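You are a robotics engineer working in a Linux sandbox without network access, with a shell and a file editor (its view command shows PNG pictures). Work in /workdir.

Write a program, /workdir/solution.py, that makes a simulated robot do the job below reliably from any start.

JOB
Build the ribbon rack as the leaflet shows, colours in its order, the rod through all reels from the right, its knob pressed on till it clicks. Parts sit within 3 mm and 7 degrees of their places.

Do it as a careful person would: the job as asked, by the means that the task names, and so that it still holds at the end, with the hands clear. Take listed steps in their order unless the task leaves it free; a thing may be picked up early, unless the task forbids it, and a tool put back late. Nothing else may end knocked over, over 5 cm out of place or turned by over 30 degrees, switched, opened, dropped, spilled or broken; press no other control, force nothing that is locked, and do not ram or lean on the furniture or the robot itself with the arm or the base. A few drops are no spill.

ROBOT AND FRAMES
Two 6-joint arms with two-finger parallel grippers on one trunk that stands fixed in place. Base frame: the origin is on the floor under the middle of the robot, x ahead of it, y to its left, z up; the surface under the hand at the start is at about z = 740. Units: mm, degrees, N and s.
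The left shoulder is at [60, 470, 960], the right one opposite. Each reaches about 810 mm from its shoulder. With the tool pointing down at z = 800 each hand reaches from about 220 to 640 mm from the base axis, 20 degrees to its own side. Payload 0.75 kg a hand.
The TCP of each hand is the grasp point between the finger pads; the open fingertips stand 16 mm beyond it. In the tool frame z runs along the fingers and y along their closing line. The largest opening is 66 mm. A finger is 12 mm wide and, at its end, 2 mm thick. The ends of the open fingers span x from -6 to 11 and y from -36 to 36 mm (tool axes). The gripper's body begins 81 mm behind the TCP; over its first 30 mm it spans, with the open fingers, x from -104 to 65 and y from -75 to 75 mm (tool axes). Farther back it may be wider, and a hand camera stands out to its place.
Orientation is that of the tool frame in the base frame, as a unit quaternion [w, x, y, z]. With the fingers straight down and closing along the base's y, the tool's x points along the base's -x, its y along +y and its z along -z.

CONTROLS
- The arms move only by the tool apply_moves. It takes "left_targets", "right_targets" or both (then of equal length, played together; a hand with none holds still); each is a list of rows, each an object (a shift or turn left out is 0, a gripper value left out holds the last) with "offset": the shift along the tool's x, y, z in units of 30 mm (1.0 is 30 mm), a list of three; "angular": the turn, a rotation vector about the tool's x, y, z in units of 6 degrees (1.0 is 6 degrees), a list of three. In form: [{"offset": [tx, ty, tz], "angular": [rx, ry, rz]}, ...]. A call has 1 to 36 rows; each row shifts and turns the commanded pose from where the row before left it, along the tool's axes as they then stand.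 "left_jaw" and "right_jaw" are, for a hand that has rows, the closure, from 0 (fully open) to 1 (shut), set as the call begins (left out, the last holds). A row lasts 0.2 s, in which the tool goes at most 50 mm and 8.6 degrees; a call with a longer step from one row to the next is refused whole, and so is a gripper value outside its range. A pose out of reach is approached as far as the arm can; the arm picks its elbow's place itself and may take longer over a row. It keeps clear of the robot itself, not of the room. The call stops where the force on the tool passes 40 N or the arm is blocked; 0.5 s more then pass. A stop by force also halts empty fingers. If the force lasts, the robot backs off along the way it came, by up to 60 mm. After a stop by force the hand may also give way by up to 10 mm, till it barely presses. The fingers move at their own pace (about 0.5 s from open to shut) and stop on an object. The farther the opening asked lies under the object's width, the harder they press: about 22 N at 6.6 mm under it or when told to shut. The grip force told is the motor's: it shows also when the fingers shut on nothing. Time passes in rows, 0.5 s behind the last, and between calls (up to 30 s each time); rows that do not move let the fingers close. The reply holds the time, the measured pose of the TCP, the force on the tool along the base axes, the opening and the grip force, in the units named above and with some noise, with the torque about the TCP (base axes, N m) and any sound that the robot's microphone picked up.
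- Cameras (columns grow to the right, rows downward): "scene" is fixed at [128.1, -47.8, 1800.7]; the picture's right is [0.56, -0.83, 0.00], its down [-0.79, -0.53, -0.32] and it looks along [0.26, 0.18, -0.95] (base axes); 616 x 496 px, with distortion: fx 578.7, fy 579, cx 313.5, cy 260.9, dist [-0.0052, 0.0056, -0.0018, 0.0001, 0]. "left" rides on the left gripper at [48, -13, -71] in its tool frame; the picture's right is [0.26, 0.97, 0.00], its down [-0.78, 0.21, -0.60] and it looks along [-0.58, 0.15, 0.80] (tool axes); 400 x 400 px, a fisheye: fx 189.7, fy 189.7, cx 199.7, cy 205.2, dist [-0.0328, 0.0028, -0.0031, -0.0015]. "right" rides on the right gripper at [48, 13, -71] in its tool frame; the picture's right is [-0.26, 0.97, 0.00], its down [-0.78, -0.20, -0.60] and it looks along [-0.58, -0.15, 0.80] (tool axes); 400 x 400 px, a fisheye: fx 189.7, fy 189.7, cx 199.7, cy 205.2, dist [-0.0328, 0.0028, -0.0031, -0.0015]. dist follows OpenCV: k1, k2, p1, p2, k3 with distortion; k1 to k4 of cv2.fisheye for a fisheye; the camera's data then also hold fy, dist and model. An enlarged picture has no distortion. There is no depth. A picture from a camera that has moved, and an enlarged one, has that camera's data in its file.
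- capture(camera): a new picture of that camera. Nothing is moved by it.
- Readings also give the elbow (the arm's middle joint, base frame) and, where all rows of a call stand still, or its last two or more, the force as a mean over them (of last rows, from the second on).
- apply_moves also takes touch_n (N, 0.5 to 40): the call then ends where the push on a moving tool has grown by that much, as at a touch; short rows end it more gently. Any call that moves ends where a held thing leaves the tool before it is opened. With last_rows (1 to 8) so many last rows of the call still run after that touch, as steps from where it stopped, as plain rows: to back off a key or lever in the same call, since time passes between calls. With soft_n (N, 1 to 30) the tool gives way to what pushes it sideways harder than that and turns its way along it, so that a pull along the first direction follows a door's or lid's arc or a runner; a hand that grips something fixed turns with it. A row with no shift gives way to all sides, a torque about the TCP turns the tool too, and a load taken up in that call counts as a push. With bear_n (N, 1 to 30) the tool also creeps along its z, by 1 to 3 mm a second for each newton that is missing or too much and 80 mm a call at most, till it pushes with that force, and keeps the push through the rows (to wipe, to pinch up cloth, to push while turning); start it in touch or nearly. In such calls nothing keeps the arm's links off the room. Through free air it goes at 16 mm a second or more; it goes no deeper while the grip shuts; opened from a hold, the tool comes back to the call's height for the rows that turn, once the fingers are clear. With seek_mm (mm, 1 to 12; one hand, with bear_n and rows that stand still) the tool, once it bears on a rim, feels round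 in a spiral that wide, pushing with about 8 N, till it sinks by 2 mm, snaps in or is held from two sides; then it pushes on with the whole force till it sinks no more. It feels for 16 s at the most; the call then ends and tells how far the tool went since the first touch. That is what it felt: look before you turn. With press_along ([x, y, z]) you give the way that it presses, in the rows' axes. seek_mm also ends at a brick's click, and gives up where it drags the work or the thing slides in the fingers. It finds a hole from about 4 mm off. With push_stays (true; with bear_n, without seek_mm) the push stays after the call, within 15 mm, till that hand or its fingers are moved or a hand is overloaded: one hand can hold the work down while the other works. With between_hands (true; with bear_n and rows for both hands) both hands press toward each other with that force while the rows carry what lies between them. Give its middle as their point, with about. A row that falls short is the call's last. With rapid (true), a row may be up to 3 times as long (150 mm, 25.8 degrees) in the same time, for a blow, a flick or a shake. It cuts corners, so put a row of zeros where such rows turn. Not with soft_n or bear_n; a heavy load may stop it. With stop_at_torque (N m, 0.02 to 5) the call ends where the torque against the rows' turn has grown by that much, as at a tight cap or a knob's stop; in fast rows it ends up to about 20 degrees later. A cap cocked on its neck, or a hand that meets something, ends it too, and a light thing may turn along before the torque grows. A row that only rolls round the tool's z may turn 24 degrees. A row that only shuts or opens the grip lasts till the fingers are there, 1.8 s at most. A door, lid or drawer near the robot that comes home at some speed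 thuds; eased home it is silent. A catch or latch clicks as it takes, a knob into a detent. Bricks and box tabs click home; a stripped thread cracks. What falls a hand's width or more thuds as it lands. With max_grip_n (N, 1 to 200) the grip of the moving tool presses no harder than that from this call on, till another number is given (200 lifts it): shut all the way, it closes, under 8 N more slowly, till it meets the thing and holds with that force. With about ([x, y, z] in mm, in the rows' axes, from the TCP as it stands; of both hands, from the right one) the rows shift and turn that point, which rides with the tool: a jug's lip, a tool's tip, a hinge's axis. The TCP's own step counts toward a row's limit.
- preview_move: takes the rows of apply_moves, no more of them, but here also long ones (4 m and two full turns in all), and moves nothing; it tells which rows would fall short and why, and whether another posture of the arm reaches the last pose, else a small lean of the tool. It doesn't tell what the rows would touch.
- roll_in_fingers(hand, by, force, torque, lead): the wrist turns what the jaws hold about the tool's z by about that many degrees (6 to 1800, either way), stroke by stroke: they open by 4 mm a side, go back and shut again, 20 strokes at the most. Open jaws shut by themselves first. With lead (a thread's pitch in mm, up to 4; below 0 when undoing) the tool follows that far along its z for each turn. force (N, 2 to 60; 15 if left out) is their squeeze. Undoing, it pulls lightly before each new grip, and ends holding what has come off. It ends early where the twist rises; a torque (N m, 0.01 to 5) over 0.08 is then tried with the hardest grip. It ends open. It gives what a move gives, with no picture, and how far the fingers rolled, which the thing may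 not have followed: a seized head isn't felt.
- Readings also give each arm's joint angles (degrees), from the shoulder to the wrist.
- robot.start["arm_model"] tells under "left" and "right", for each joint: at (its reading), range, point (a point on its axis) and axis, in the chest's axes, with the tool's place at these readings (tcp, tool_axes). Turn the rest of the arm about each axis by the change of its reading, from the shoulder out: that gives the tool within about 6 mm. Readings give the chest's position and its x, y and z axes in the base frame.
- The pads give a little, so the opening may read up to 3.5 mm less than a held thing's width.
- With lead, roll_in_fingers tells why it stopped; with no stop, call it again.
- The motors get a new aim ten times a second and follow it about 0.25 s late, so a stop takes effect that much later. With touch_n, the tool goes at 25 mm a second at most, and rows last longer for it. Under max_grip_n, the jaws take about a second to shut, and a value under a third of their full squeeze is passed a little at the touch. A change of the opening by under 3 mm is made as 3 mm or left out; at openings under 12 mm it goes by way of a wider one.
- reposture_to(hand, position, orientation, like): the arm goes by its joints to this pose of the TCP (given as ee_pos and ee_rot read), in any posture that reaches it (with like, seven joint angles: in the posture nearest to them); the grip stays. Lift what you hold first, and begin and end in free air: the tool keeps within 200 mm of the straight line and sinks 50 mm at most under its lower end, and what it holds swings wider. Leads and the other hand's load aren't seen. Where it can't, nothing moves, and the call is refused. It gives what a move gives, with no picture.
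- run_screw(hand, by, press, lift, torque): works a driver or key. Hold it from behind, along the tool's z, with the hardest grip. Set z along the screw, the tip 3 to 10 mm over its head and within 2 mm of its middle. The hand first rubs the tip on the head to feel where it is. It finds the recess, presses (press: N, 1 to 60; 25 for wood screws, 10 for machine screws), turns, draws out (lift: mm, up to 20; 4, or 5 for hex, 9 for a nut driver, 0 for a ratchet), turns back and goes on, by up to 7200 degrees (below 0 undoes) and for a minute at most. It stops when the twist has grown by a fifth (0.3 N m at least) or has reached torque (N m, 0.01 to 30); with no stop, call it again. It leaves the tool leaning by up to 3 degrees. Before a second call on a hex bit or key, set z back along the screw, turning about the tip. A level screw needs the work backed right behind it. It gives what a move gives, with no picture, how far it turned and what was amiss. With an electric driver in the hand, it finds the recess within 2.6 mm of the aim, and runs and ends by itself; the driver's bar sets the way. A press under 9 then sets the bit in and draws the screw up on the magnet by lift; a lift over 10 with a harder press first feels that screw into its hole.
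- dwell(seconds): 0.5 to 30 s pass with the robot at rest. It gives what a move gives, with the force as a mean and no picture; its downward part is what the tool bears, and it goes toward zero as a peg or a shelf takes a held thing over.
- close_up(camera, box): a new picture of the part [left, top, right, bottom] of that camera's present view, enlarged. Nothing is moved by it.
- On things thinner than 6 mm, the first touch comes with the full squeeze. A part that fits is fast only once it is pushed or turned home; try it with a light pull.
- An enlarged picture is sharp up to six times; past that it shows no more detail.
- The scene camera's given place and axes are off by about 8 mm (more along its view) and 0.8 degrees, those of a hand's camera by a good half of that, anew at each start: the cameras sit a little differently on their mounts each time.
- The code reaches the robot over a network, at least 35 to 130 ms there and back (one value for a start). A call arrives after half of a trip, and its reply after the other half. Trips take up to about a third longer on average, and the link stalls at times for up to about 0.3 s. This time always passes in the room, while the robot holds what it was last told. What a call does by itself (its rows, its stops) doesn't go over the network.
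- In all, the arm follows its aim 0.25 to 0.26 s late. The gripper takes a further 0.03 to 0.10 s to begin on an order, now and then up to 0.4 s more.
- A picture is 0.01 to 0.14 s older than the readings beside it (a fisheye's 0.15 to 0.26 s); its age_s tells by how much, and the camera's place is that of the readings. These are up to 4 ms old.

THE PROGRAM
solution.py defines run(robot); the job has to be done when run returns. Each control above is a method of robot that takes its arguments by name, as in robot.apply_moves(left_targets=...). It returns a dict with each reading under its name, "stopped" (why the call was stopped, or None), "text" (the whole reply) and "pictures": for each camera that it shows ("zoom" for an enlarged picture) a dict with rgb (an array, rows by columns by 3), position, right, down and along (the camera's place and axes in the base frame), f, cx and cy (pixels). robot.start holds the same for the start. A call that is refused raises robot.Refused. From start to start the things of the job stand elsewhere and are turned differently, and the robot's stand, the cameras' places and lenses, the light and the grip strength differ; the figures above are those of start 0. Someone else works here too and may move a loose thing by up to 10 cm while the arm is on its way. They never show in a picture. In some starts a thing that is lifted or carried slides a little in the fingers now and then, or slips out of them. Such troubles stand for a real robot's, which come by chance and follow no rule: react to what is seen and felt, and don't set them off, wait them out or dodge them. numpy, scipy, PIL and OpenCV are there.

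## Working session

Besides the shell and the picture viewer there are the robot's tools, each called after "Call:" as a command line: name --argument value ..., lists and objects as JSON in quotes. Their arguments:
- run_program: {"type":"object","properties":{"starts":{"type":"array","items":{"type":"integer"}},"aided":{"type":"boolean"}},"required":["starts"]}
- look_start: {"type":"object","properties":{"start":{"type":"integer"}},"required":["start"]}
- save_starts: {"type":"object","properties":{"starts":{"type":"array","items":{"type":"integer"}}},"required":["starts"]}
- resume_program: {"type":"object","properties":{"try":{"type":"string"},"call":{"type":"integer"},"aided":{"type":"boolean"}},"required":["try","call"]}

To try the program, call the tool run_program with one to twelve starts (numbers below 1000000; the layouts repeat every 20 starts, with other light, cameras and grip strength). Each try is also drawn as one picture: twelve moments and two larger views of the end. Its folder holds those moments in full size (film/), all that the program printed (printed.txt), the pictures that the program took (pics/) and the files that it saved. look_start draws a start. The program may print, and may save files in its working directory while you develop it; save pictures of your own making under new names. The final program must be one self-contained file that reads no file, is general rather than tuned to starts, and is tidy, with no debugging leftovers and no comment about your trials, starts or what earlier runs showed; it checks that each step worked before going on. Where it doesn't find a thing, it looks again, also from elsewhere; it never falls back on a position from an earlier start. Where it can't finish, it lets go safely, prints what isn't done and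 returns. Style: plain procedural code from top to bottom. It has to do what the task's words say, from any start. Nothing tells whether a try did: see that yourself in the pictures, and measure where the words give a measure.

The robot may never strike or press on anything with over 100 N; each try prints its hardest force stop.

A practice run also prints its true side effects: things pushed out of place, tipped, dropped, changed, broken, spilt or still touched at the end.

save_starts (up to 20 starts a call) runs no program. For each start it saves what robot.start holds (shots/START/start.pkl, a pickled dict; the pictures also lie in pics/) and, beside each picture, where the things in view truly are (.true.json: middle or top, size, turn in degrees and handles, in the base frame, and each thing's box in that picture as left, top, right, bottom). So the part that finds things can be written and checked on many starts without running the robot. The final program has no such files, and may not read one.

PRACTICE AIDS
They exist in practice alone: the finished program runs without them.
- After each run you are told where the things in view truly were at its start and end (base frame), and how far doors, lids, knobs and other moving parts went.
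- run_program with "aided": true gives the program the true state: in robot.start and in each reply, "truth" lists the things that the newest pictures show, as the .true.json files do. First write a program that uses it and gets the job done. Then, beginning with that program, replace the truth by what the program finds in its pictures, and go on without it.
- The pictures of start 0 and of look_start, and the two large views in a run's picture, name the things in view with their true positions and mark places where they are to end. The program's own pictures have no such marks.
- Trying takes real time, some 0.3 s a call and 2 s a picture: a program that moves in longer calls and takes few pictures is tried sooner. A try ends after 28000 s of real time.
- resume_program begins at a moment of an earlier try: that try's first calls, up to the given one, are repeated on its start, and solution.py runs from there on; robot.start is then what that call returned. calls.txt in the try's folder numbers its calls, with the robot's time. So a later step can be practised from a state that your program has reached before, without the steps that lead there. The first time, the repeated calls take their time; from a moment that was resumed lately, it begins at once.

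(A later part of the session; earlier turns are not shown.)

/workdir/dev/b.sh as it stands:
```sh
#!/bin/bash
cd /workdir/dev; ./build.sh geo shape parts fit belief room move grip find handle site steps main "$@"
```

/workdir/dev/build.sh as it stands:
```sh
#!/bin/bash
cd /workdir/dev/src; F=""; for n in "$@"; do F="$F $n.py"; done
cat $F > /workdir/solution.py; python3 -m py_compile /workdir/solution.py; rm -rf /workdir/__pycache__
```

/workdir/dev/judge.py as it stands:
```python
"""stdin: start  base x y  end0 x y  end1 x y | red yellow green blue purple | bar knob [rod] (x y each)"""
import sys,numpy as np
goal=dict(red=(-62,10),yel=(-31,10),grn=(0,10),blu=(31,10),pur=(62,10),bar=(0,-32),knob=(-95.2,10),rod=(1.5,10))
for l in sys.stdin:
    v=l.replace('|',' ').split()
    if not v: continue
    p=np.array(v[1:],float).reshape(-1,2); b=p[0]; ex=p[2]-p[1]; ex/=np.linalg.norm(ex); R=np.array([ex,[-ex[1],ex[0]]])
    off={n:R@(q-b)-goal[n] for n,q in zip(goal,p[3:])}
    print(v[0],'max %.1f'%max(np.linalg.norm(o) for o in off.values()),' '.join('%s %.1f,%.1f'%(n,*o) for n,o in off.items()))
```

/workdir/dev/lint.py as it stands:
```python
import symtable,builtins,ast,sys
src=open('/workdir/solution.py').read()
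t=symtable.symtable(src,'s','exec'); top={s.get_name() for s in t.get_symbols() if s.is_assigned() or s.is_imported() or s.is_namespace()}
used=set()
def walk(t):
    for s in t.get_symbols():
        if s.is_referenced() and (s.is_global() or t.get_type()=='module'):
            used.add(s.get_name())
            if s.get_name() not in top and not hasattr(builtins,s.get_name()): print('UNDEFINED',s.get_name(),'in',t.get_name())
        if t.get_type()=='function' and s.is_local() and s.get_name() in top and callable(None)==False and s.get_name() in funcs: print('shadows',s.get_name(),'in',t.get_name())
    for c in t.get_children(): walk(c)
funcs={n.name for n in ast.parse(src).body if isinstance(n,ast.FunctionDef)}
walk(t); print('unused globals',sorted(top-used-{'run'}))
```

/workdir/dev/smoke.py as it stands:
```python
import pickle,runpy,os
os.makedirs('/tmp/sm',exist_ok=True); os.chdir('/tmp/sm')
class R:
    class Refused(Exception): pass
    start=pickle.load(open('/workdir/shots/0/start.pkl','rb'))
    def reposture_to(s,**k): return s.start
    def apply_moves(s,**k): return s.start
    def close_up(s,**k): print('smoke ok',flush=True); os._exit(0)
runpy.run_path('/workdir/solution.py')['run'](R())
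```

```bash
cd /workdir/dev; echo '{"end":0.3,"divider":0.25,"reel":0.15,"rod":0.4,"knob":0.5,"bar":0.4,"most":1,"rows":14,"seed":2}' > inject.json; ./b.sh debug; python3 lint.py; timeout 300 python3 smoke.py; rm -rf src_031; cp -r src src_031
```

```text
shadows run in load_world
unused globals ['_stepwrap', '_truth', 'load_world', 'seat_plate', 'seat_reel', 'z']
smoke ok
```

Call:
run_program --starts '[132,133,134,135,136,137,138,139,140,149,142,143]' --aided true

```text
start 132: the program ran to its end; ended at 751 s after 431 calls; force stops 0; side effects: none; picture: runs/031_start132/film.png
truly, at the start (base frame, mm): ribbon rack base middle [510.0, 10.0, 752.0], turned -68.0 degrees; rack end middle [514.0, 428.0, 784.0], turned -81.0 degrees; rack divider middle [520.0, 388.0, 783.0], turned -81.0 degrees; rack divider middle [526.0, 349.0, 783.0], turned -81.0 degrees; rack divider middle [532.0, 309.0, 783.0], turned -81.0 degrees; rack divider middle [539.0, 270.0, 783.0], turned -81.0 degrees; rack end middle [545.0, 230.0, 784.0], turned -81.0 degrees; red satin reel middle [393.0, 262.0, 778.0], turned 88.0 degrees; yellow satin reel middle [400.0, 424.0, 778.0], turned 87.0 degrees; green satin reel middle [391.0, 208.0, 778.0], turned 88.0 degrees; blue satin reel middle [398.0, 370.0, 778.0], turned 87.0 degrees; purple satin reel middle [395.0, 316.0, 778.0], turned 88.0 degrees; reel rod middle [370.0, -309.0, 760.0], turned 2.0 degrees; guide bar middle [537.0, -196.0, 746.0], turned -4.0 degrees; rod knob middle [313.0, 29.0, 750.0], turned 155.0 degrees; reel cradle middle [395.0, 316.0, 747.0], turned -92.0 degrees
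truly, at the end (base frame, mm): ribbon rack base middle [453.0, 31.0, 752.0], turned -96.0 degrees; rack end middle [462.0, 111.0, 786.0], turned -96.0 degrees; rack divider middle [457.0, -16.0, 785.0], turned -96.0 degrees; rack divider middle [461.0, 15.0, 785.0], turned -96.0 degrees; rack divider middle [464.0, 45.0, 785.0], turned -96.0 degrees; rack divider middle [468.0, 76.0, 785.0], turned -96.0 degrees; rack end middle [444.0, -48.0, 786.0], turned -96.0 degrees; red satin reel middle [470.0, 92.0, 789.0], turned 173.0 degrees; yellow satin reel middle [466.0, 61.0, 789.0], turned 173.0 degrees; green satin reel middle [463.0, 31.0, 789.0], turned 173.0 degrees; blue satin reel middle [459.0, 1.0, 789.0], turned -7.0 degrees; purple satin reel middle [456.0, -30.0, 789.0], turned -7.0 degrees; reel rod middle [462.0, 29.0, 792.0], turned -7.0 degrees; guide bar middle [422.0, 36.0, 818.0], turned 83.0 degrees; rod knob middle [474.0, 125.0, 792.0], turned 173.0 degrees; rod rest middle [340.0, -324.0, 751.0], turned -87.0 degrees
[310] INJECT knob
[314] Trouble while pressing the knob on: injected drop
[315] Trouble while pressing the knob on: the knob has slipped out of the fingers
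[430] The rack is built.
worst reel 3 [-1.8 -0.9  0.2] x: -0.5 -0.5 0.2 0.4 -0.4 -0.2 -0.4 -0.2 -1.0 -1.8 -1.6 -0.3 -0.4 -1.7
calls 431 cpu 141 rss 371

start 133: the program ran to its end; ended at 1216 s after 612 calls; force stops 1, the hardest at 40 N; side effects: none; picture: runs/031_start133/film.png
truly, at the start (base frame, mm): ribbon rack base middle [386.0, 114.0, 752.0], turned 1.0 degrees; rack end middle [413.0, 486.0, 784.0], turned -84.0 degrees; rack divider middle [417.0, 447.0, 783.0], turned -84.0 degrees; rack divider middle [421.0, 407.0, 783.0], turned -84.0 degrees; rack divider middle [425.0, 367.0, 783.0], turned -84.0 degrees; rack divider middle [429.0, 327.0, 783.0], turned -84.0 degrees; rack end middle [433.0, 287.0, 784.0], turned -84.0 degrees; red satin reel middle [233.0, 278.0, 778.0], turned 81.0 degrees; yellow satin reel middle [259.0, 438.0, 778.0], turned 81.0 degrees; green satin reel middle [225.0, 224.0, 778.0], turned 81.0 degrees; blue satin reel middle [250.0, 384.0, 778.0], turned 81.0 degrees; purple satin reel middle [242.0, 331.0, 778.0], turned 81.0 degrees; reel rod middle [360.0, -223.0, 760.0], turned -19.0 degrees; guide bar middle [320.0, -81.0, 746.0], turned 179.0 degrees; rod knob middle [240.0, 107.0, 750.0], turned -102.0 degrees; slotted stand middle [423.0, 387.0, 750.0], turned -84.0 degrees
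truly, at the end (base frame, mm): ribbon rack base middle [368.0, 96.0, 752.0], turned -84.0 degrees; rack end middle [359.0, 175.0, 786.0], turned -84.0 degrees; rack divider middle [383.0, 50.0, 785.0], turned -84.0 degrees; rack divider middle [379.0, 81.0, 785.0], turned -84.0 degrees; rack divider middle [376.0, 112.0, 785.0], turned -84.0 degrees; rack divider middle [373.0, 143.0, 785.0], turned -84.0 degrees; rack end middle [376.0, 16.0, 786.0], turned -84.0 degrees; red satin reel middle [372.0, 157.0, 789.0], turned 6.0 degrees; yellow satin reel middle [375.0, 128.0, 789.0], turned 6.0 degrees; green satin reel middle [378.0, 97.0, 789.0], turned -174.0 degrees; blue satin reel middle [381.0, 67.0, 789.0], turned 6.0 degrees; purple satin reel middle [384.0, 36.0, 789.0], turned 6.0 degrees; reel rod middle [378.0, 94.0, 792.0], turned 5.0 degrees; guide bar middle [336.0, 93.0, 818.0], turned 96.0 degrees; rod knob middle [368.0, 191.0, 792.0], turned -174.0 degrees; reel cradle middle [241.0, 331.0, 747.0], turned -99.0 degrees
[45] Trouble while laying the base: the left hand has no free way
[64] Trouble while laying the base: stopped in row 1 (left hand): the force on the tool passed its limit at 40 N (the readings are from
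[92] INJECT end 0
[96] Trouble while setting in the end 0: injected drop
[97] Trouble while setting in the end 0: the end 0 has slipped out of the fingers
[166] INJECT divider 1
[170] Trouble while setting in the divider 1: injected drop
[171] Trouble while setting in the divider 1: the divider 1 has slipped out of the fingers
[186] Trouble while setting in the divider 1: the divider 1 is not where it was
[335] INJECT reel 2
[339] Trouble while setting in the reel 2: injected drop
[340] Trouble while setting in the reel 2: the reel 2 has slipped out of the fingers
[470] INJECT knob
[474] Trouble while pressing the knob on: injected drop
[475] Trouble while pressing the knob on: the knob has slipped out of the fingers
[567] INJECT bar
[571] Trouble while laying the bar: injected drop
[573] Trouble while laying the bar: the bar has slipped out of the fingers
[611] The rack is built.
worst rod [ 1.7 -0.3 -0.5] x: 0.5 0.4 0.3 0.4 0.6 0.8 1.8 -0.1 0.1 -0.8 -0.7 1.7 0.8 -0.4
calls 612 cpu 309 rss 370

start 134: the program ran to its end; ended at 1122 s after 377 calls; force stops 0; side effects: none; picture: runs/031_start134/film.png
truly, at the start (base frame, mm): ribbon rack base middle [354.0, -127.0, 752.0], turned -138.0 degrees; rack end middle [457.0, 313.0, 784.0], turned -73.0 degrees; rack divider middle [469.0, 275.0, 783.0], turned -73.0 degrees; rack divider middle [481.0, 236.0, 783.0], turned -73.0 degrees; rack divider middle [493.0, 198.0, 783.0], turned -73.0 degrees; rack divider middle [505.0, 160.0, 783.0], turned -73.0 degrees; rack end middle [517.0, 122.0, 784.0], turned -73.0 degrees; red satin reel middle [272.0, 163.0, 778.0], turned 103.0 degrees; yellow satin reel middle [235.0, 320.0, 778.0], turned 103.0 degrees; green satin reel middle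 [284.0, 110.0, 778.0], turned 103.0 degrees; blue satin reel middle [248.0, 268.0, 778.0], turned 103.0 degrees; purple satin reel middle [260.0, 215.0, 778.0], turned 103.0 degrees; reel rod middle [421.0, -371.0, 760.0], turned 24.0 degrees; guide bar middle [372.0, -409.0, 762.0], turned -65.0 degrees; rod knob middle [359.0, 31.0, 750.0], turned 54.0 degrees; reel cradle middle [260.0, 215.0, 747.0], turned -77.0 degrees
truly, at the end (base frame, mm): ribbon rack base middle [383.0, -14.0, 752.0], turned -105.0 degrees; rack end middle [404.0, 63.0, 786.0], turned -105.0 degrees; rack divider middle [469.0, 275.0, 783.0], turned -73.0 degrees; rack divider middle [481.0, 236.0, 783.0], turned -73.0 degrees; rack divider middle [498.0, -156.0, 742.0], turned 14.0 degrees; rack divider middle [405.0, 28.0, 785.0], turned -105.0 degrees; rack end middle [363.0, -92.0, 786.0], turned -105.0 degrees; red satin reel middle [272.0, 163.0, 778.0], turned 103.0 degrees; yellow satin reel middle [235.0, 320.0, 778.0], turned 103.0 degrees; green satin reel middle [284.0, 110.0, 778.0], turned 103.0 degrees; blue satin reel middle [248.0, 268.0, 778.0], turned 103.0 degrees; purple satin reel middle [260.0, 215.0, 778.0], turned 103.0 degrees; reel rod middle [421.0, -371.0, 760.0], turned 24.0 degrees; guide bar middle [372.0, -409.0, 762.0], turned -65.0 degrees; rod knob middle [597.0, 301.0, 750.0], turned -112.0 degrees; rod rest middle [399.0, -396.0, 751.0], turned -65.0 degrees
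[97] INJECT end 1
[101] Trouble while setting in the end 1: injected drop
[102] Trouble while setting in the end 1: the end 1 has slipped out of the fingers
[194] Trouble while setting in the divider 1: stopped in row 16 (left hand): the held thing left the tool; the commanded pose is now the
[195] Trouble while setting in the divider 1: the divider 1 has slipped out of the fingers
[211] Trouble while setting in the divider 1: a place is out of the right hand's reach
[226] Trouble while setting in the divider 1: a place is out of the left hand's reach
[241] Trouble while setting in the divider 1: a place is out of the left hand's reach
[256] Trouble while setting in the divider 1: a place is out of the left hand's reach
[271] Trouble while setting in the divider 1: a place is out of the left hand's reach
[286] Trouble while setting in the divider 1: a place is out of the left hand's reach
[304] Trouble while setting in the divider 1: the divider 1 is not where it was
[324] Trouble while setting in the divider 1: the right hand has no free way
[335] Trouble while setting in the divider 1: the divider 1 is not where it was
[369] INJECT divider 1
[373] Trouble while setting in the divider 1: injected drop
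[375] Trouble while letting go: the divider 1 has slipped out of the fingers
[376] Not done: setting in the divider 1, setting in the divider 2, setting in the divider 3, setting in the reel 0, setting in the reel
worst bar [384.4 123.6 -56. ] x: 0.2 0.5 0.2 -30.8 -61.8 -92.8 -80.2 -253.3 -94.2 -268.5 -251.4 333.7 -264.4 384.4
calls 377 cpu 470 rss 418

start 135: the program ran to its end; ended at 1506 s after 729 calls; force stops 0; side effects: none; picture: runs/031_start135/film.png
truly, at the start (base frame, mm): ribbon rack base middle [483.0, 27.0, 752.0], turned -72.0 degrees; rack end middle [505.0, 450.0, 784.0], turned -82.0 degrees; rack divider middle [510.0, 411.0, 783.0], turned -82.0 degrees; rack divider middle [516.0, 371.0, 783.0], turned -82.0 degrees; rack divider middle [522.0, 332.0, 783.0], turned -82.0 degrees; rack divider middle [527.0, 292.0, 783.0], turned -82.0 degrees; rack end middle [533.0, 252.0, 784.0], turned -82.0 degrees; red satin reel middle [305.0, 319.0, 778.0], turned 74.0 degrees; yellow satin reel middle [350.0, 474.0, 778.0], turned 74.0 degrees; green satin reel middle [291.0, 267.0, 778.0], turned 74.0 degrees; blue satin reel middle [335.0, 423.0, 778.0], turned 74.0 degrees; purple satin reel middle [320.0, 371.0, 778.0], turned 74.0 degrees; reel rod middle [334.0, -255.0, 760.0], turned 24.0 degrees; guide bar middle [444.0, -233.0, 746.0], turned -87.0 degrees; rod knob middle [342.0, 41.0, 750.0], turned 9.0 degrees; reel cradle middle [320.0, 371.0, 747.0], turned -106.0 degrees
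truly, at the end (base frame, mm): ribbon rack base middle [434.0, 48.0, 752.0], turned -94.0 degrees; rack end middle [439.0, 127.0, 786.0], turned -94.0 degrees; rack divider middle [441.0, 1.0, 785.0], turned -94.0 degrees; rack divider middle [443.0, 32.0, 785.0], turned -94.0 degrees; rack divider middle [445.0, 63.0, 785.0], turned 86.0 degrees; rack divider middle [447.0, 93.0, 785.0], turned -94.0 degrees; rack end middle [429.0, -32.0, 786.0], turned -94.0 degrees; red satin reel middle [448.0, 107.0, 789.0], turned 176.0 degrees; yellow satin reel middle [446.0, 79.0, 789.0], turned -4.0 degrees; green satin reel middle [444.0, 48.0, 789.0], turned 176.0 degrees; blue satin reel middle [442.0, 17.0, 789.0], turned 176.0 degrees; purple satin reel middle [440.0, -14.0, 789.0], turned -3.0 degrees; reel rod middle [444.0, 45.0, 792.0], turned -4.0 degrees; guide bar middle [402.0, 49.0, 818.0], turned -94.0 degrees; rod knob middle [450.0, 141.0, 792.0], turned 176.0 degrees; reel cradle middle [320.0, 371.0, 747.0], turned -106.0 degrees
[43] Trouble while laying the base: the base is not where it was
[76] INJECT end 1
[80] Trouble while setting in the end 1: injected drop
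[81] Trouble while setting in the end 1: the end 1 has slipped out of the fingers
[98] Trouble while setting in the end 1: the end 1 is not where it was
[204] INJECT divider 1
[208] Trouble while setting in the divider 1: injected drop
[209] Trouble while setting in the divider 1: the divider 1 has slipped out of the fingers
[277] Trouble while setting in the divider 1: the divider 1 is not where it was
[402] INJECT reel 1
[406] Trouble while setting in the reel 1: injected drop
[407] Trouble while setting in the reel 1: the reel 1 has slipped out of the fingers
[452] INJECT reel 2
[456] Trouble while setting in the reel 2: injected drop
[457] Trouble while setting in the reel 2: the reel 2 has slipped out of the fingers
[498] Trouble while setting in the reel 3: stopped in row 16 (left hand): the held thing left the tool; the commanded pose is now the me
[499] Trouble while setting in the reel 3: the reel 3 has slipped out of the fingers
[519] INJECT reel 3
[523] Trouble while setting in the reel 3: injected drop
[524] Trouble while setting in the reel 3: the reel 3 has slipped out of the fingers
[681] INJECT bar
[685] Trouble while laying the bar: injected drop
[687] Trouble while laying the bar: the bar has slipped out of the fingers
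[728] The rack is built.
worst reel 0 [ 2.2 -0.1  0.2] x: 0.8 0.2 0.7 -0.2 -0.2 -0.1 2.2 -0.8 -0.7 -0.6 -0.6 1.0 1.4 1.2
calls 729 cpu 440 rss 421

start 136: the program ran to its end; ended at 1476 s after 688 calls; force stops 1, the hardest at 40 N; side effects: none; picture: runs/031_start136/film.png
truly, at the start (base frame, mm): ribbon rack base middle [495.0, -58.0, 752.0], turned -111.0 degrees; rack end middle [545.0, 309.0, 784.0], turned -98.0 degrees; rack divider middle [540.0, 270.0, 783.0], turned -98.0 degrees; rack divider middle [534.0, 230.0, 783.0], turned -98.0 degrees; rack divider middle [529.0, 190.0, 783.0], turned -98.0 degrees; rack divider middle [524.0, 151.0, 783.0], turned -98.0 degrees; rack end middle [519.0, 111.0, 784.0], turned -98.0 degrees; red satin reel middle [412.0, 243.0, 778.0], turned 89.0 degrees; yellow satin reel middle [415.0, 404.0, 778.0], turned 89.0 degrees; green satin reel middle [412.0, 189.0, 778.0], turned 89.0 degrees; blue satin reel middle [414.0, 350.0, 778.0], turned 89.0 degrees; purple satin reel middle [413.0, 297.0, 778.0], turned 89.0 degrees; reel rod middle [337.0, -229.0, 760.0], turned -18.0 degrees; guide bar middle [415.0, -393.0, 746.0], turned 91.0 degrees; rod knob middle [346.0, 142.0, 750.0], turned 68.0 degrees; rod rest middle [304.0, -233.0, 751.0], turned -107.0 degrees
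truly, at the end (base frame, mm): ribbon rack base middle [364.0, -7.0, 752.0], turned -97.0 degrees; rack end middle [374.0, 71.0, 786.0], turned -97.0 degrees; rack divider middle [368.0, -55.0, 785.0], turned -97.0 degrees; rack divider middle [372.0, -24.0, 785.0], turned -97.0 degrees; rack divider middle [376.0, 7.0, 785.0], turned -97.0 degrees; rack divider middle [380.0, 38.0, 785.0], turned -97.0 degrees; rack end middle [355.0, -87.0, 786.0], turned -97.0 degrees; red satin reel middle [382.0, 52.0, 789.0], turned -7.0 degrees; yellow satin reel middle [378.0, 22.0, 789.0], turned -7.0 degrees; green satin reel middle [375.0, -8.0, 789.0], turned 173.0 degrees; blue satin reel middle [371.0, -39.0, 789.0], turned -7.0 degrees; purple satin reel middle [367.0, -69.0, 789.0], turned 173.0 degrees; reel rod middle [374.0, -10.0, 792.0], turned -26.0 degrees; guide bar middle [332.0, -3.0, 818.0], turned -97.0 degrees; rod knob middle [386.0, 86.0, 792.0], turned -7.0 degrees; reel cradle middle [415.0, 297.0, 747.0], turned -91.0 degrees
[55] Trouble while laying the base: stopped in row 1 (right hand): the force on the tool passed its limit at 40 N (the readings are fro
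[78] INJECT end 1
[82] Trouble while setting in the end 1: injected drop
[83] Trouble while setting in the end 1: the end 1 has slipped out of the fingers
[145] INJECT end 0
[149] Trouble while setting in the end 0: injected drop
[150] Trouble while setting in the end 0: the end 0 has slipped out of the fingers
[220] Trouble while setting in the divider 0: the divider 0 is not where it was
[240] INJECT divider 0
[244] Trouble while setting in the divider 0: injected drop
[245] Trouble while setting in the divider 0: the divider 0 has slipped out of the fingers
[263] Trouble while setting in the divider 0: the divider 0 is not where it was
[444] INJECT reel 2
[448] Trouble while setting in the reel 2: injected drop
[449] Trouble while setting in the reel 2: the reel 2 has slipped out of the fingers
[586] INJECT knob
[590] Trouble while pressing the knob on: injected drop
[591] Trouble while pressing the knob on: the knob has slipped out of the fingers
[687] The rack is built.
worst reel 0 [1.2 0.7 0.2] x: 1.4 0.5 -0.1 0.1 0.4 0.7 1.2 0.5 -0.3 -0.1 -0.8 0.5 0.3 -0.1
calls 688 cpu 559 rss 394

start 137: the program ran to its end; ended at 986 s after 558 calls; force stops 0; side effects: none; picture: runs/031_start137/film.png
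truly, at the start (base frame, mm): ribbon rack base middle [515.0, 30.0, 752.0], turned -95.0 degrees; rack end middle [510.0, 384.0, 784.0], turned -96.0 degrees; rack divider middle [506.0, 345.0, 783.0], turned -96.0 degrees; rack divider middle [502.0, 305.0, 783.0], turned -96.0 degrees; rack divider middle [498.0, 265.0, 783.0], turned -96.0 degrees; rack divider middle [494.0, 225.0, 783.0], turned -96.0 degrees; rack end middle [490.0, 185.0, 784.0], turned -96.0 degrees; red satin reel middle [307.0, 293.0, 778.0], turned 82.0 degrees; yellow satin reel middle [330.0, 453.0, 778.0], turned 82.0 degrees; green satin reel middle [300.0, 239.0, 778.0], turned 82.0 degrees; blue satin reel middle [322.0, 400.0, 778.0], turned 82.0 degrees; purple satin reel middle [315.0, 346.0, 778.0], turned 82.0 degrees; reel rod middle [493.0, -198.0, 760.0], turned 7.0 degrees; guide bar middle [406.0, -177.0, 762.0], turned 98.0 degrees; rod knob middle [307.0, 40.0, 750.0], turned -19.0 degrees; reel cradle middle [315.0, 346.0, 747.0], turned -98.0 degrees
truly, at the end (base frame, mm): ribbon rack base middle [419.0, 57.0, 752.0], turned -99.0 degrees; rack end middle [431.0, 136.0, 786.0], turned -99.0 degrees; rack divider middle [421.0, 10.0, 785.0], turned -99.0 degrees; rack divider middle [426.0, 40.0, 785.0], turned -99.0 degrees; rack divider middle [431.0, 71.0, 785.0], turned -99.0 degrees; rack divider middle [436.0, 101.0, 785.0], turned -99.0 degrees; rack end middle [405.0, -22.0, 786.0], turned -99.0 degrees; red satin reel middle [439.0, 115.0, 789.0], turned 171.0 degrees; yellow satin reel middle [434.0, 86.0, 789.0], turned -9.0 degrees; green satin reel middle [429.0, 57.0, 789.0], turned -9.0 degrees; blue satin reel middle [424.0, 25.0, 789.0],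 turned 171.0 degrees; purple satin reel middle [419.0, -4.0, 789.0], turned -9.0 degrees; reel rod middle [429.0, 54.0, 792.0], turned -10.0 degrees; guide bar middle [386.0, 62.0, 818.0], turned 81.0 degrees; rod knob middle [444.0, 150.0, 792.0], turned 171.0 degrees; reel cradle middle [313.0, 347.0, 747.0], turned -98.0 degrees
[161] INJECT reel 0
[165] Trouble while setting in the reel 0: injected drop
[166] Trouble while setting in the reel 0: the reel 0 has slipped out of the fingers
[207] INJECT reel 1
[211] Trouble while setting in the reel 1: injected drop
[212] Trouble while setting in the reel 1: the reel 1 has slipped out of the fingers
[286] INJECT reel 3
[290] Trouble while setting in the reel 3: injected drop
[291] Trouble while setting in the reel 3: the reel 3 has slipped out of the fingers
[387] INJECT rod
[391] Trouble while threading the rod: injected drop
[393] Trouble while threading the rod: the rod has slipped out of the fingers
[508] INJECT bar
[512] Trouble while laying the bar: injected drop
[514] Trouble while laying the bar: the bar has slipped out of the fingers
[557] The rack is built.
worst reel 4 [-1.8 -0.5  0.2] x: 0.1 0.2 0.4 -0.2 0.2 -0.4 1.6 0.0 -1.6 -0.2 -1.8 0.1 -0.5 0.2
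calls 558 cpu 220 rss 374

start 138: the program ran to its end; ended at 1556 s after 703 calls; force stops 0; side effects: none; picture: runs/031_start138/film.png
truly, at the start (base frame, mm): ribbon rack base middle [569.0, -10.0, 752.0], turned -62.0 degrees; rack end middle [564.0, 425.0, 784.0], turned -77.0 degrees; rack divider middle [573.0, 386.0, 783.0], turned -77.0 degrees; rack divider middle [582.0, 347.0, 783.0], turned -77.0 degrees; rack divider middle [591.0, 308.0, 783.0], turned -77.0 degrees; rack divider middle [600.0, 269.0, 783.0], turned -77.0 degrees; rack end middle [609.0, 230.0, 784.0], turned -77.0 degrees; red satin reel middle [371.0, 144.0, 778.0], turned 93.0 degrees; yellow satin reel middle [363.0, 305.0, 778.0], turned 93.0 degrees; green satin reel middle [373.0, 90.0, 778.0], turned 93.0 degrees; blue satin reel middle [366.0, 251.0, 778.0], turned 92.0 degrees; purple satin reel middle [368.0, 198.0, 778.0], turned 93.0 degrees; reel rod middle [385.0, -221.0, 760.0], turned -15.0 degrees; guide bar middle [324.0, -219.0, 762.0], turned -104.0 degrees; rod knob middle [399.0, 22.0, 750.0], turned 2.0 degrees; reel cradle middle [368.0, 198.0, 747.0], turned -87.0 degrees
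truly, at the end (base frame, mm): ribbon rack base middle [503.0, 32.0, 752.0], turned -92.0 degrees; rack end middle [507.0, 112.0, 786.0], turned -92.0 degrees; rack divider middle [573.0, 386.0, 783.0], turned -77.0 degrees; rack divider middle [505.0, 30.0, 792.0], turned -92.0 degrees; rack divider middle [514.0, 47.0, 785.0], turned -93.0 degrees; rack divider middle [515.0, 78.0, 785.0], turned -92.0 degrees; rack end middle [500.0, -48.0, 786.0], turned -92.0 degrees; red satin reel middle [371.0, 144.0, 778.0], turned 174.0 degrees; yellow satin reel middle [363.0, 305.0, 778.0], turned 174.0 degrees; green satin reel middle [373.0, 90.0, 778.0], turned 174.0 degrees; blue satin reel middle [366.0, 251.0, 778.0], turned 174.0 degrees; purple satin reel middle [368.0, 197.0, 779.0], turned 137.0 degrees; reel rod middle [385.0, -221.0, 760.0], turned -15.0 degrees; guide bar middle [324.0, -219.0, 762.0], turned -104.0 degrees; rod knob middle [399.0, 22.0, 750.0], turned 2.0 degrees
[61] Trouble while setting in the end 1: stopped in row 5 (left hand): the held thing left the tool; the commanded pose is now the meas
[62] Trouble while setting in the end 1: the end 1 has slipped out of the fingers
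[83] Trouble while setting in the end 1: stopped in row 5 (left hand): the held thing left the tool; the commanded pose is now the meas
[84] Trouble while setting in the end 1: the end 1 has slipped out of the fingers
[164] INJECT divider 1
[168] Trouble while setting in the divider 1: injected drop
[169] Trouble while setting in the divider 1: the divider 1 has slipped out of the fingers
[196] Trouble while setting in the divider 1: stopped in row 14 (left hand): the held thing left the tool; the commanded pose is now the
[197] Trouble while setting in the divider 1: the divider 1 has slipped out of the fingers
[246] Trouble while setting in the divider 1: the divider 1 is not where it was
[262] Trouble while setting in the divider 1: the divider 1 is not where it was
[306] Trouble while setting in the divider 1: the divider 1 is not where it was
[331] Trouble while setting in the divider 1: the divider 1 is not where it was
[420] Trouble while setting in the divider 1: the divider 1 does not go into its slot
[487] Trouble while setting in the divider 2: the divider 2 does not go into its slot
[528] Trouble while setting in the divider 2: the divider 2 does not go into its slot
[570] Trouble while setting in the divider 2: the divider 2 does not go into its slot
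[573] INJECT divider 2
[577] Trouble while setting in the divider 2: injected drop
[578] Trouble while setting in the divider 2: the divider 2 has slipped out of the fingers
[594] Trouble while setting in the divider 2: the divider 2 is not where it was
[615] Trouble while setting in the divider 2: the rest is not where it was
[632] Trouble while setting in the divider 2: the divider 2 is not where it was
[653] Trouble while setting in the divider 2: the rest is not where it was
[668] Trouble while setting in the divider 2: the rest is not where it was
[683] Trouble while setting in the divider 2: the rest is not where it was
[698] Trouble while setting in the divider 2: the rest is not where it was
[702] Not done: setting in the divider 2, setting in the divider 3, setting in the reel 0, setting in the reel 1, setting in the reel 2,
worst bar [ 257.1 -138.1  -56. ] x: -0.1 0.1 0.1 0.1 -13.6 -44.6 -45.3 -236.9 -53.4 -245.1 -222.2 255.7 108.9 257.1
calls 703 cpu 499 rss 439

start 139: the program ran to its end; ended at 1279 s after 395 calls; force stops 0; side effects: none; picture: runs/031_start139/film.png
truly, at the start (base frame, mm): ribbon rack base middle [456.0, -60.0, 752.0], turned -102.0 degrees; rack end middle [507.0, 333.0, 784.0], turned -117.0 degrees; rack divider middle [489.0, 297.0, 783.0], turned -117.0 degrees; rack divider middle [471.0, 262.0, 783.0], turned -117.0 degrees; rack divider middle [452.0, 226.0, 783.0], turned -117.0 degrees; rack divider middle [434.0, 190.0, 783.0], turned -117.0 degrees; rack end middle [416.0, 155.0, 784.0], turned -117.0 degrees; red satin reel middle [273.0, 241.0, 778.0], turned 96.0 degrees; yellow satin reel middle [256.0, 402.0, 778.0], turned 96.0 degrees; green satin reel middle [279.0, 187.0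, 778.0], turned 96.0 degrees; blue satin reel middle [262.0, 349.0, 778.0], turned 96.0 degrees; purple satin reel middle [267.0, 295.0, 778.0], turned 96.0 degrees; reel rod middle [290.0, -284.0, 760.0], turned 6.0 degrees; guide bar middle [232.0, -304.0, 762.0], turned -83.0 degrees; rod knob middle [314.0, 53.0, 750.0], turned 30.0 degrees; reel cradle middle [267.0, 295.0, 747.0], turned -84.0 degrees
truly, at the end (base frame, mm): ribbon rack base middle [411.0, -16.0, 752.0], turned -105.0 degrees; rack end middle [432.0, 61.0, 786.0], turned -105.0 degrees; rack divider middle [489.0, 297.0, 783.0], turned -117.0 degrees; rack divider middle [422.0, -177.0, 742.0], turned -153.0 degrees; rack divider middle [425.0, -4.0, 785.0], turned -105.0 degrees; rack divider middle [433.0, 26.0, 785.0], turned -105.0 degrees; rack end middle [391.0, -94.0, 786.0], turned -105.0 degrees; red satin reel middle [273.0, 241.0, 778.0], turned 96.0 degrees; yellow satin reel middle [256.0, 402.0, 778.0], turned 96.0 degrees; green satin reel middle [279.0, 187.0, 778.0], turned 96.0 degrees; blue satin reel middle [262.0, 349.0, 778.0], turned 96.0 degrees; purple satin reel middle [267.0, 295.0, 778.0], turned 96.0 degrees; reel rod middle [290.0, -284.0, 760.0], turned 6.0 degrees; guide bar middle [232.0, -304.0, 762.0], turned -83.0 degrees; rod knob middle [314.0, 53.0, 750.0], turned 30.0 degrees; reel cradle middle [267.0, 295.0, 747.0], turned -84.0 degrees
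[85] INJECT end 0
[89] Trouble while setting in the end 0: injected drop
[90] Trouble while setting in the end 0: the end 0 has slipped out of the fingers
[180] INJECT divider 2
[184] Trouble while setting in the divider 2: injected drop
[185] Trouble while setting in the divider 2: the divider 2 has slipped out of the fingers
[201] Trouble while setting in the divider 2: the divider 2 is not where it was
[222] Trouble while setting in the divider 2: the divider 2 is not where it was
[239] Trouble while setting in the divider 2: the divider 2 is not where it was
[256] Trouble while setting in the divider 2: the divider 2 is not where it was
[273] Trouble while setting in the divider 2: the divider 2 is not where it was
[301] Trouble while setting in the divider 2: the divider 2 is not where it was
[331] Trouble while setting in the divider 2: the divider 2 is not where it was
[351] Trouble while setting in the divider 2: the divider 2 is not where it was
[370] Trouble while setting in the divider 2: the divider 2 is not where it was
[389] Trouble while setting in the divider 2: the divider 2 is not where it was
[394] Not done: setting in the divider 2, setting in the divider 3, setting in the reel 0, setting in the reel 1, setting in the reel 2,
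worst reel 1 [-332.6 -267.9  -10.8] x: 0.2 0.5 0.2 0.3 -30.7 -61.7 -150.5 -332.6 -161.9 -345.0 -325.1 288.9 53.7 324.5
calls 395 cpu 561 rss 374

start 140: the program ran to its end; ended at 2035 s after 961 calls; force stops 1, the hardest at 40 N; side effects: none; picture: runs/031_start140/film.png
truly, at the start (base frame, mm): ribbon rack base middle [445.0, 25.0, 752.0], turned 164.0 degrees; rack end middle [430.0, 492.0, 784.0], turned -81.0 degrees; rack divider middle [437.0, 453.0, 783.0], turned -81.0 degrees; rack divider middle [443.0, 413.0, 783.0], turned -81.0 degrees; rack divider middle [449.0, 374.0, 783.0], turned -81.0 degrees; rack divider middle [455.0, 334.0, 783.0], turned -81.0 degrees; rack end middle [461.0, 294.0, 784.0], turned -81.0 degrees; red satin reel middle [293.0, 263.0, 778.0], turned 82.0 degrees; yellow satin reel middle [314.0, 424.0, 778.0], turned 82.0 degrees; green satin reel middle [285.0, 210.0, 778.0], turned 82.0 degrees; blue satin reel middle [307.0, 370.0, 778.0], turned 82.0 degrees; purple satin reel middle [300.0, 317.0, 778.0], turned 82.0 degrees; reel rod middle [370.0, -266.0, 760.0], turned 29.0 degrees; guide bar middle [454.0, -126.0, 746.0], turned 173.0 degrees; rod knob middle [291.0, 123.0, 750.0], turned 3.0 degrees; slotted stand middle [446.0, 393.0, 750.0], turned -81.0 degrees
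truly, at the end (base frame, mm): ribbon rack base middle [441.0, 60.0, 752.0], turned -101.0 degrees; rack end middle [457.0, 138.0, 786.0], turned -101.0 degrees; rack divider middle [442.0, 13.0, 785.0], turned -101.0 degrees; rack divider middle [448.0, 43.0, 785.0], turned -101.0 degrees; rack divider middle [454.0, 73.0, 785.0], turned -101.0 degrees; rack divider middle [460.0, 103.0, 785.0], turned -101.0 degrees; rack end middle [426.0, -18.0, 786.0], turned -101.0 degrees; red satin reel middle [463.0, 117.0, 789.0], turned -11.0 degrees; yellow satin reel middle [458.0, 89.0, 789.0], turned -11.0 degrees; green satin reel middle [452.0, 59.0, 789.0], turned -11.0 degrees; blue satin reel middle [446.0, 29.0, 789.0], turned -11.0 degrees; purple satin reel middle [440.0, -2.0, 789.0], turned -11.0 degrees; reel rod middle [451.0, 56.0, 792.0], turned -15.0 degrees; guide bar middle [409.0, 65.0, 818.0], turned -101.0 degrees; rod knob middle [470.0, 152.0, 792.0], turned 169.0 degrees; reel cradle middle [299.0, 317.0, 747.0], turned -98.0 degrees
[132] INJECT divider 1
[136] Trouble while setting in the divider 1: injected drop
[137] Trouble while setting in the divider 1: the divider 1 has slipped out of the fingers
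[158] Trouble while setting in the divider 1: stopped in row 14 (left hand): the held thing left the tool; the commanded pose is now the
[159] Trouble while setting in the divider 1: the divider 1 has slipped out of the fingers
[244] INJECT divider 2
[248] Trouble while setting in the divider 2: injected drop
[249] Trouble while setting in the divider 2: the divider 2 has slipped out of the fingers
[295] Trouble while setting in the divider 2: the divider 2 is not where it was
[311] Trouble while setting in the divider 2: the divider 2 is not where it was
[333] Trouble while setting in the divider 2: the divider 2 is not where it was
[388] Trouble while setting in the divider 2: the divider 2 is not where it was
[404] Trouble while setting in the divider 2: the divider 2 is not where it was
[423] Trouble while setting in the divider 2: the divider 2 is not where it was
[491] INJECT divider 3
[495] Trouble while setting in the divider 3: injected drop
[496] Trouble while setting in the divider 3: the divider 3 has slipped out of the fingers
[641] INJECT reel 4
[645] Trouble while setting in the reel 4: injected drop
[646] Trouble while setting in the reel 4: the reel 4 has slipped out of the fingers
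[701] INJECT rod
[705] Trouble while threading the rod: injected drop
[707] Trouble while threading the rod: the rod has slipped out of the fingers
[732] Trouble while threading the rod: stopped in row 5 (right hand): the held thing left the tool; the commanded pose is now the measur
[734] Trouble while threading the rod: the rod has slipped out of the fingers
[761] Trouble while threading the rod: stopped in row 1 (right hand): the force on the tool passed its limit at 40 N (the readings are f
[829] Trouble while pressing the knob on: stopped in row 5 (left hand): the arm was blocked; the commanded pose is now the measured one
[833] INJECT knob
[837] Trouble while pressing the knob on: injected drop
[838] Trouble while pressing the knob on: the knob has slipped out of the fingers
[958] The rack is built.
worst reel 0 [1.8 0.7 0.2] x: 0.4 -0.6 0.7 0.3 -0.1 -0.6 1.8 -0.7 -1.1 -1.5 -0.9 0.7 -0.6 1.2
calls 959 cpu 596 rss 373

start 149: the program ran to its end; ended at 6566 s after 1911 calls; force stops 0; side effects: none; picture: runs/031_start149/film.png
truly, at the start (base frame, mm): ribbon rack base middle [420.0, -39.0, 752.0], turned 121.0 degrees; rack end middle [585.0, 368.0, 784.0], turned -97.0 degrees; rack divider middle [580.0, 328.0, 783.0], turned -97.0 degrees; rack divider middle [575.0, 289.0, 783.0], turned -97.0 degrees; rack divider middle [570.0, 249.0, 783.0], turned -97.0 degrees; rack divider middle [565.0, 209.0, 783.0], turned -97.0 degrees; rack end middle [560.0, 170.0, 784.0], turned -97.0 degrees; red satin reel middle [330.0, 240.0, 778.0], turned 83.0 degrees; yellow satin reel middle [350.0, 401.0, 778.0], turned 83.0 degrees; green satin reel middle [323.0, 186.0, 778.0], turned 83.0 degrees; blue satin reel middle [343.0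, 347.0, 778.0], turned 83.0 degrees; purple satin reel middle [336.0, 293.0, 778.0], turned 83.0 degrees; reel rod middle [444.0, -340.0, 760.0], turned -28.0 degrees; guide bar middle [384.0, -325.0, 762.0], turned -117.0 degrees; rod knob middle [459.0, 107.0, 750.0], turned 82.0 degrees; reel cradle middle [336.0, 293.0, 747.0], turned -97.0 degrees
truly, at the end (base frame, mm): ribbon rack base middle [365.0, -21.0, 752.0], turned -102.0 degrees; rack end middle [380.0, 57.0, 786.0], turned -102.0 degrees; rack divider middle [580.0, 328.0, 783.0], turned -97.0 degrees; rack divider middle [776.0, 270.0, 770.0], turned -95.0 degrees; rack divider middle [377.0, -7.0, 785.0], turned -102.0 degrees; rack divider middle [384.0, 23.0, 785.0], turned -102.0 degrees; rack end middle [349.0, -99.0, 786.0], turned -102.0 degrees; red satin reel middle [330.0, 240.0, 778.0], turned 83.0 degrees; yellow satin reel middle [350.0, 401.0, 778.0], turned 83.0 degrees; green satin reel middle [323.0, 186.0, 778.0], turned 83.0 degrees; blue satin reel middle [343.0, 347.0, 778.0], turned 83.0 degrees; purple satin reel middle [336.0, 293.0, 778.0], turned 83.0 degrees; reel rod middle [444.0, -340.0, 760.0], turned -28.0 degrees; guide bar middle [384.0, -325.0, 762.0], turned -117.0 degrees; rod knob middle [460.0, 106.0, 750.0], turned 82.0 degrees; rod rest middle [411.0, -338.0, 751.0], turned -117.0 degrees
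[87] INJECT end 0
[91] Trouble while setting in the end 0: injected drop
[92] Trouble while setting in the end 0: the end 0 has slipped out of the fingers
[128] INJECT divider 0
[132] Trouble while setting in the divider 0: injected drop
[133] Trouble while setting in the divider 0: the divider 0 has slipped out of the fingers
[203] INJECT divider 2
[207] Trouble while setting in the divider 2: injected drop
[208] Trouble while setting in the divider 2: the divider 2 has slipped out of the fingers
[377] Trouble while setting in the divider 2: no camera shows the divider 2
[558] Trouble while setting in the divider 2: no camera shows the divider 2
[738] Trouble while setting in the divider 2: no camera shows the divider 2
[933] Trouble while setting in the divider 2: no camera shows the divider 2
[1088] Trouble while setting in the divider 2: no camera shows the divider 2
[1270] Trouble while setting in the divider 2: no camera shows the divider 2
[1436] Trouble while setting in the divider 2: no camera shows the divider 2
[1626] Trouble while setting in the divider 2: no camera shows the divider 2
[1722] Trouble while setting in the divider 2: the divider 2 is not where it was
[1908] Trouble while setting in the divider 2: no camera shows the divider 2
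[1910] Not done: setting in the divider 2, setting in the divider 3, setting in the reel 0, setting in the reel 1, setting in the reel 2,
worst reel 3 [-386.4 -108.   -10.8] x: 0.6 -0.4 -0.5 -0.7 -31.7 -62.7 -186.0 -378.7 -193.7 -386.4 -363.1 294.3 -48.7 293.4
calls 1911 cpu 3793 rss 375

start 142: the program ran to its end; ended at 945 s after 506 calls; force stops 0; side effects: none; picture: runs/031_start142/film.png
truly, at the start (base frame, mm): ribbon rack base middle [387.0, -14.0, 752.0], turned 71.0 degrees; rack end middle [444.0, 373.0, 784.0], turned -91.0 degrees; rack divider middle [443.0, 333.0, 783.0], turned -91.0 degrees; rack divider middle [442.0, 293.0, 783.0], turned -91.0 degrees; rack divider middle [441.0, 253.0, 783.0], turned -91.0 degrees; rack divider middle [440.0, 213.0, 783.0], turned -91.0 degrees; rack end middle [439.0, 173.0, 784.0], turned -91.0 degrees; red satin reel middle [259.0, 262.0, 778.0], turned 89.0 degrees; yellow satin reel middle [263.0, 424.0, 778.0], turned 88.0 degrees; green satin reel middle [258.0, 208.0, 778.0], turned 89.0 degrees; blue satin reel middle [262.0, 370.0, 778.0], turned 88.0 degrees; purple satin reel middle [260.0, 316.0, 778.0], turned 89.0 degrees; reel rod middle [280.0, -262.0, 760.0], turned 25.0 degrees; guide bar middle [437.0, -217.0, 746.0], turned 155.0 degrees; rod knob middle [355.0, 243.0, 750.0], turned -52.0 degrees; rod rest middle [259.0, -287.0, 751.0], turned -64.0 degrees
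truly, at the end (base frame, mm): ribbon rack base middle [393.0, -8.0, 752.0], turned -102.0 degrees; rack end middle [410.0, 70.0, 786.0], turned -102.0 degrees; rack divider middle [394.0, -54.0, 785.0], turned -102.0 degrees; rack divider middle [400.0, -25.0, 785.0], turned -102.0 degrees; rack divider middle [406.0, 5.0, 785.0], turned -102.0 degrees; rack divider middle [413.0, 35.0, 785.0], turned -102.0 degrees; rack end middle [377.0, -85.0, 786.0], turned -102.0 degrees; red satin reel middle [416.0, 49.0, 789.0], turned -12.0 degrees; yellow satin reel middle [410.0, 20.0, 789.0], turned 169.0 degrees; green satin reel middle [404.0, -9.0, 789.0], turned 169.0 degrees; blue satin reel middle [397.0, -40.0, 789.0], turned -12.0 degrees; purple satin reel middle [391.0, -69.0, 789.0], turned -12.0 degrees; reel rod middle [403.0, -12.0, 792.0], turned 60.0 degrees; guide bar middle [362.0, -1.0, 818.0], turned 78.0 degrees; rod knob middle [423.0, 83.0, 792.0], turned 168.0 degrees; reel cradle middle [259.0, 316.0, 747.0], turned -91.0 degrees
[199] INJECT reel 1
[203] Trouble while setting in the reel 1: injected drop
[204] Trouble while setting in the reel 1: the reel 1 has slipped out of the fingers
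[283] INJECT reel 4
[287] Trouble while setting in the reel 4: injected drop
[288] Trouble while setting in the reel 4: the reel 4 has slipped out of the fingers
[337] INJECT rod
[341] Trouble while threading the rod: injected drop
[343] Trouble while threading the rod: the rod has slipped out of the fingers
[448] INJECT bar
[452] Trouble while laying the bar: injected drop
[454] Trouble while laying the bar: the bar has slipped out of the fingers
[505] The rack is built.
worst reel 4 [-1.9  0.7  0.2] x: 0.2 -1.4 0.3 0.1 -0.3 -1.7 1.5 0.1 -1.3 -0.5 -1.9 0.5 0.0 -0.4
calls 506 cpu 177 rss 373

start 143: the program ran to its end; ended at 863 s after 472 calls; force stops 0; side effects: none; picture: runs/031_start143/film.png
truly, at the start (base frame, mm): ribbon rack base middle [501.0, 16.0, 752.0], turned -12.0 degrees; rack end middle [477.0, 382.0, 784.0], turned -73.0 degrees; rack divider middle [489.0, 344.0, 783.0], turned -73.0 degrees; rack divider middle [500.0, 306.0, 783.0], turned -73.0 degrees; rack divider middle [512.0, 267.0, 783.0], turned -73.0 degrees; rack divider middle [523.0, 229.0, 783.0], turned -73.0 degrees; rack end middle [535.0, 191.0, 784.0], turned -73.0 degrees; red satin reel middle [315.0, 304.0, 778.0], turned 89.0 degrees; yellow satin reel middle [318.0, 466.0, 778.0], turned 89.0 degrees; green satin reel middle [315.0, 250.0, 778.0], turned 89.0 degrees; blue satin reel middle [317.0, 412.0, 778.0], turned 89.0 degrees; purple satin reel middle [316.0, 358.0, 778.0], turned 89.0 degrees; reel rod middle [328.0, -239.0, 760.0], turned -7.0 degrees; guide bar middle [443.0, -246.0, 746.0], turned -74.0 degrees; rod knob middle [259.0, 106.0, 750.0], turned 84.0 degrees; slotted stand middle [506.0, 287.0, 750.0], turned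 -73.0 degrees
truly, at the end (base frame, mm): ribbon rack base middle [445.0, 33.0, 752.0], turned -99.0 degrees; rack end middle [459.0, 112.0, 786.0], turned -99.0 degrees; rack divider middle [448.0, -15.0, 785.0], turned -99.0 degrees; rack divider middle [453.0, 16.0, 785.0], turned -99.0 degrees; rack divider middle [458.0, 46.0, 785.0], turned -99.0 degrees; rack divider middle [463.0, 76.0, 785.0], turned -99.0 degrees; rack end middle [433.0, -46.0, 786.0], turned -99.0 degrees; red satin reel middle [465.0, 90.0, 789.0], turned 171.0 degrees; yellow satin reel middle [461.0, 61.0, 789.0], turned 171.0 degrees; green satin reel middle [456.0, 32.0, 789.0], turned 171.0 degrees; blue satin reel middle [451.0, 2.0, 789.0], turned -9.0 degrees; purple satin reel middle [446.0, -29.0, 789.0], turned -9.0 degrees; reel rod middle [456.0, 30.0, 792.0], turned -10.0 degrees; guide bar middle [414.0, 38.0, 818.0], turned 81.0 degrees; rod knob middle [471.0, 125.0, 792.0], turned -9.0 degrees; reel cradle middle [314.0, 358.0, 747.0], turned -91.0 degrees
[86] INJECT end 0
[90] Trouble while setting in the end 0: injected drop
[91] Trouble while setting in the end 0: the end 0 has slipped out of the fingers
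[233] INJECT reel 2
[237] Trouble while setting in the reel 2: injected drop
[238] Trouble while setting in the reel 2: the reel 2 has slipped out of the fingers
[414] INJECT bar
[418] Trouble while laying the bar: injected drop
[420] Trouble while laying the bar: the bar has slipped out of the fingers
[471] The rack is built.
worst reel 0 [2.6 0.8 0.2] x: -0.2 -0.1 1.2 0.6 0.0 0.4 2.6 0.8 -0.7 -1.3 -0.9 -0.1 0.3 -0.1
calls 472 cpu 200 rss 373
```

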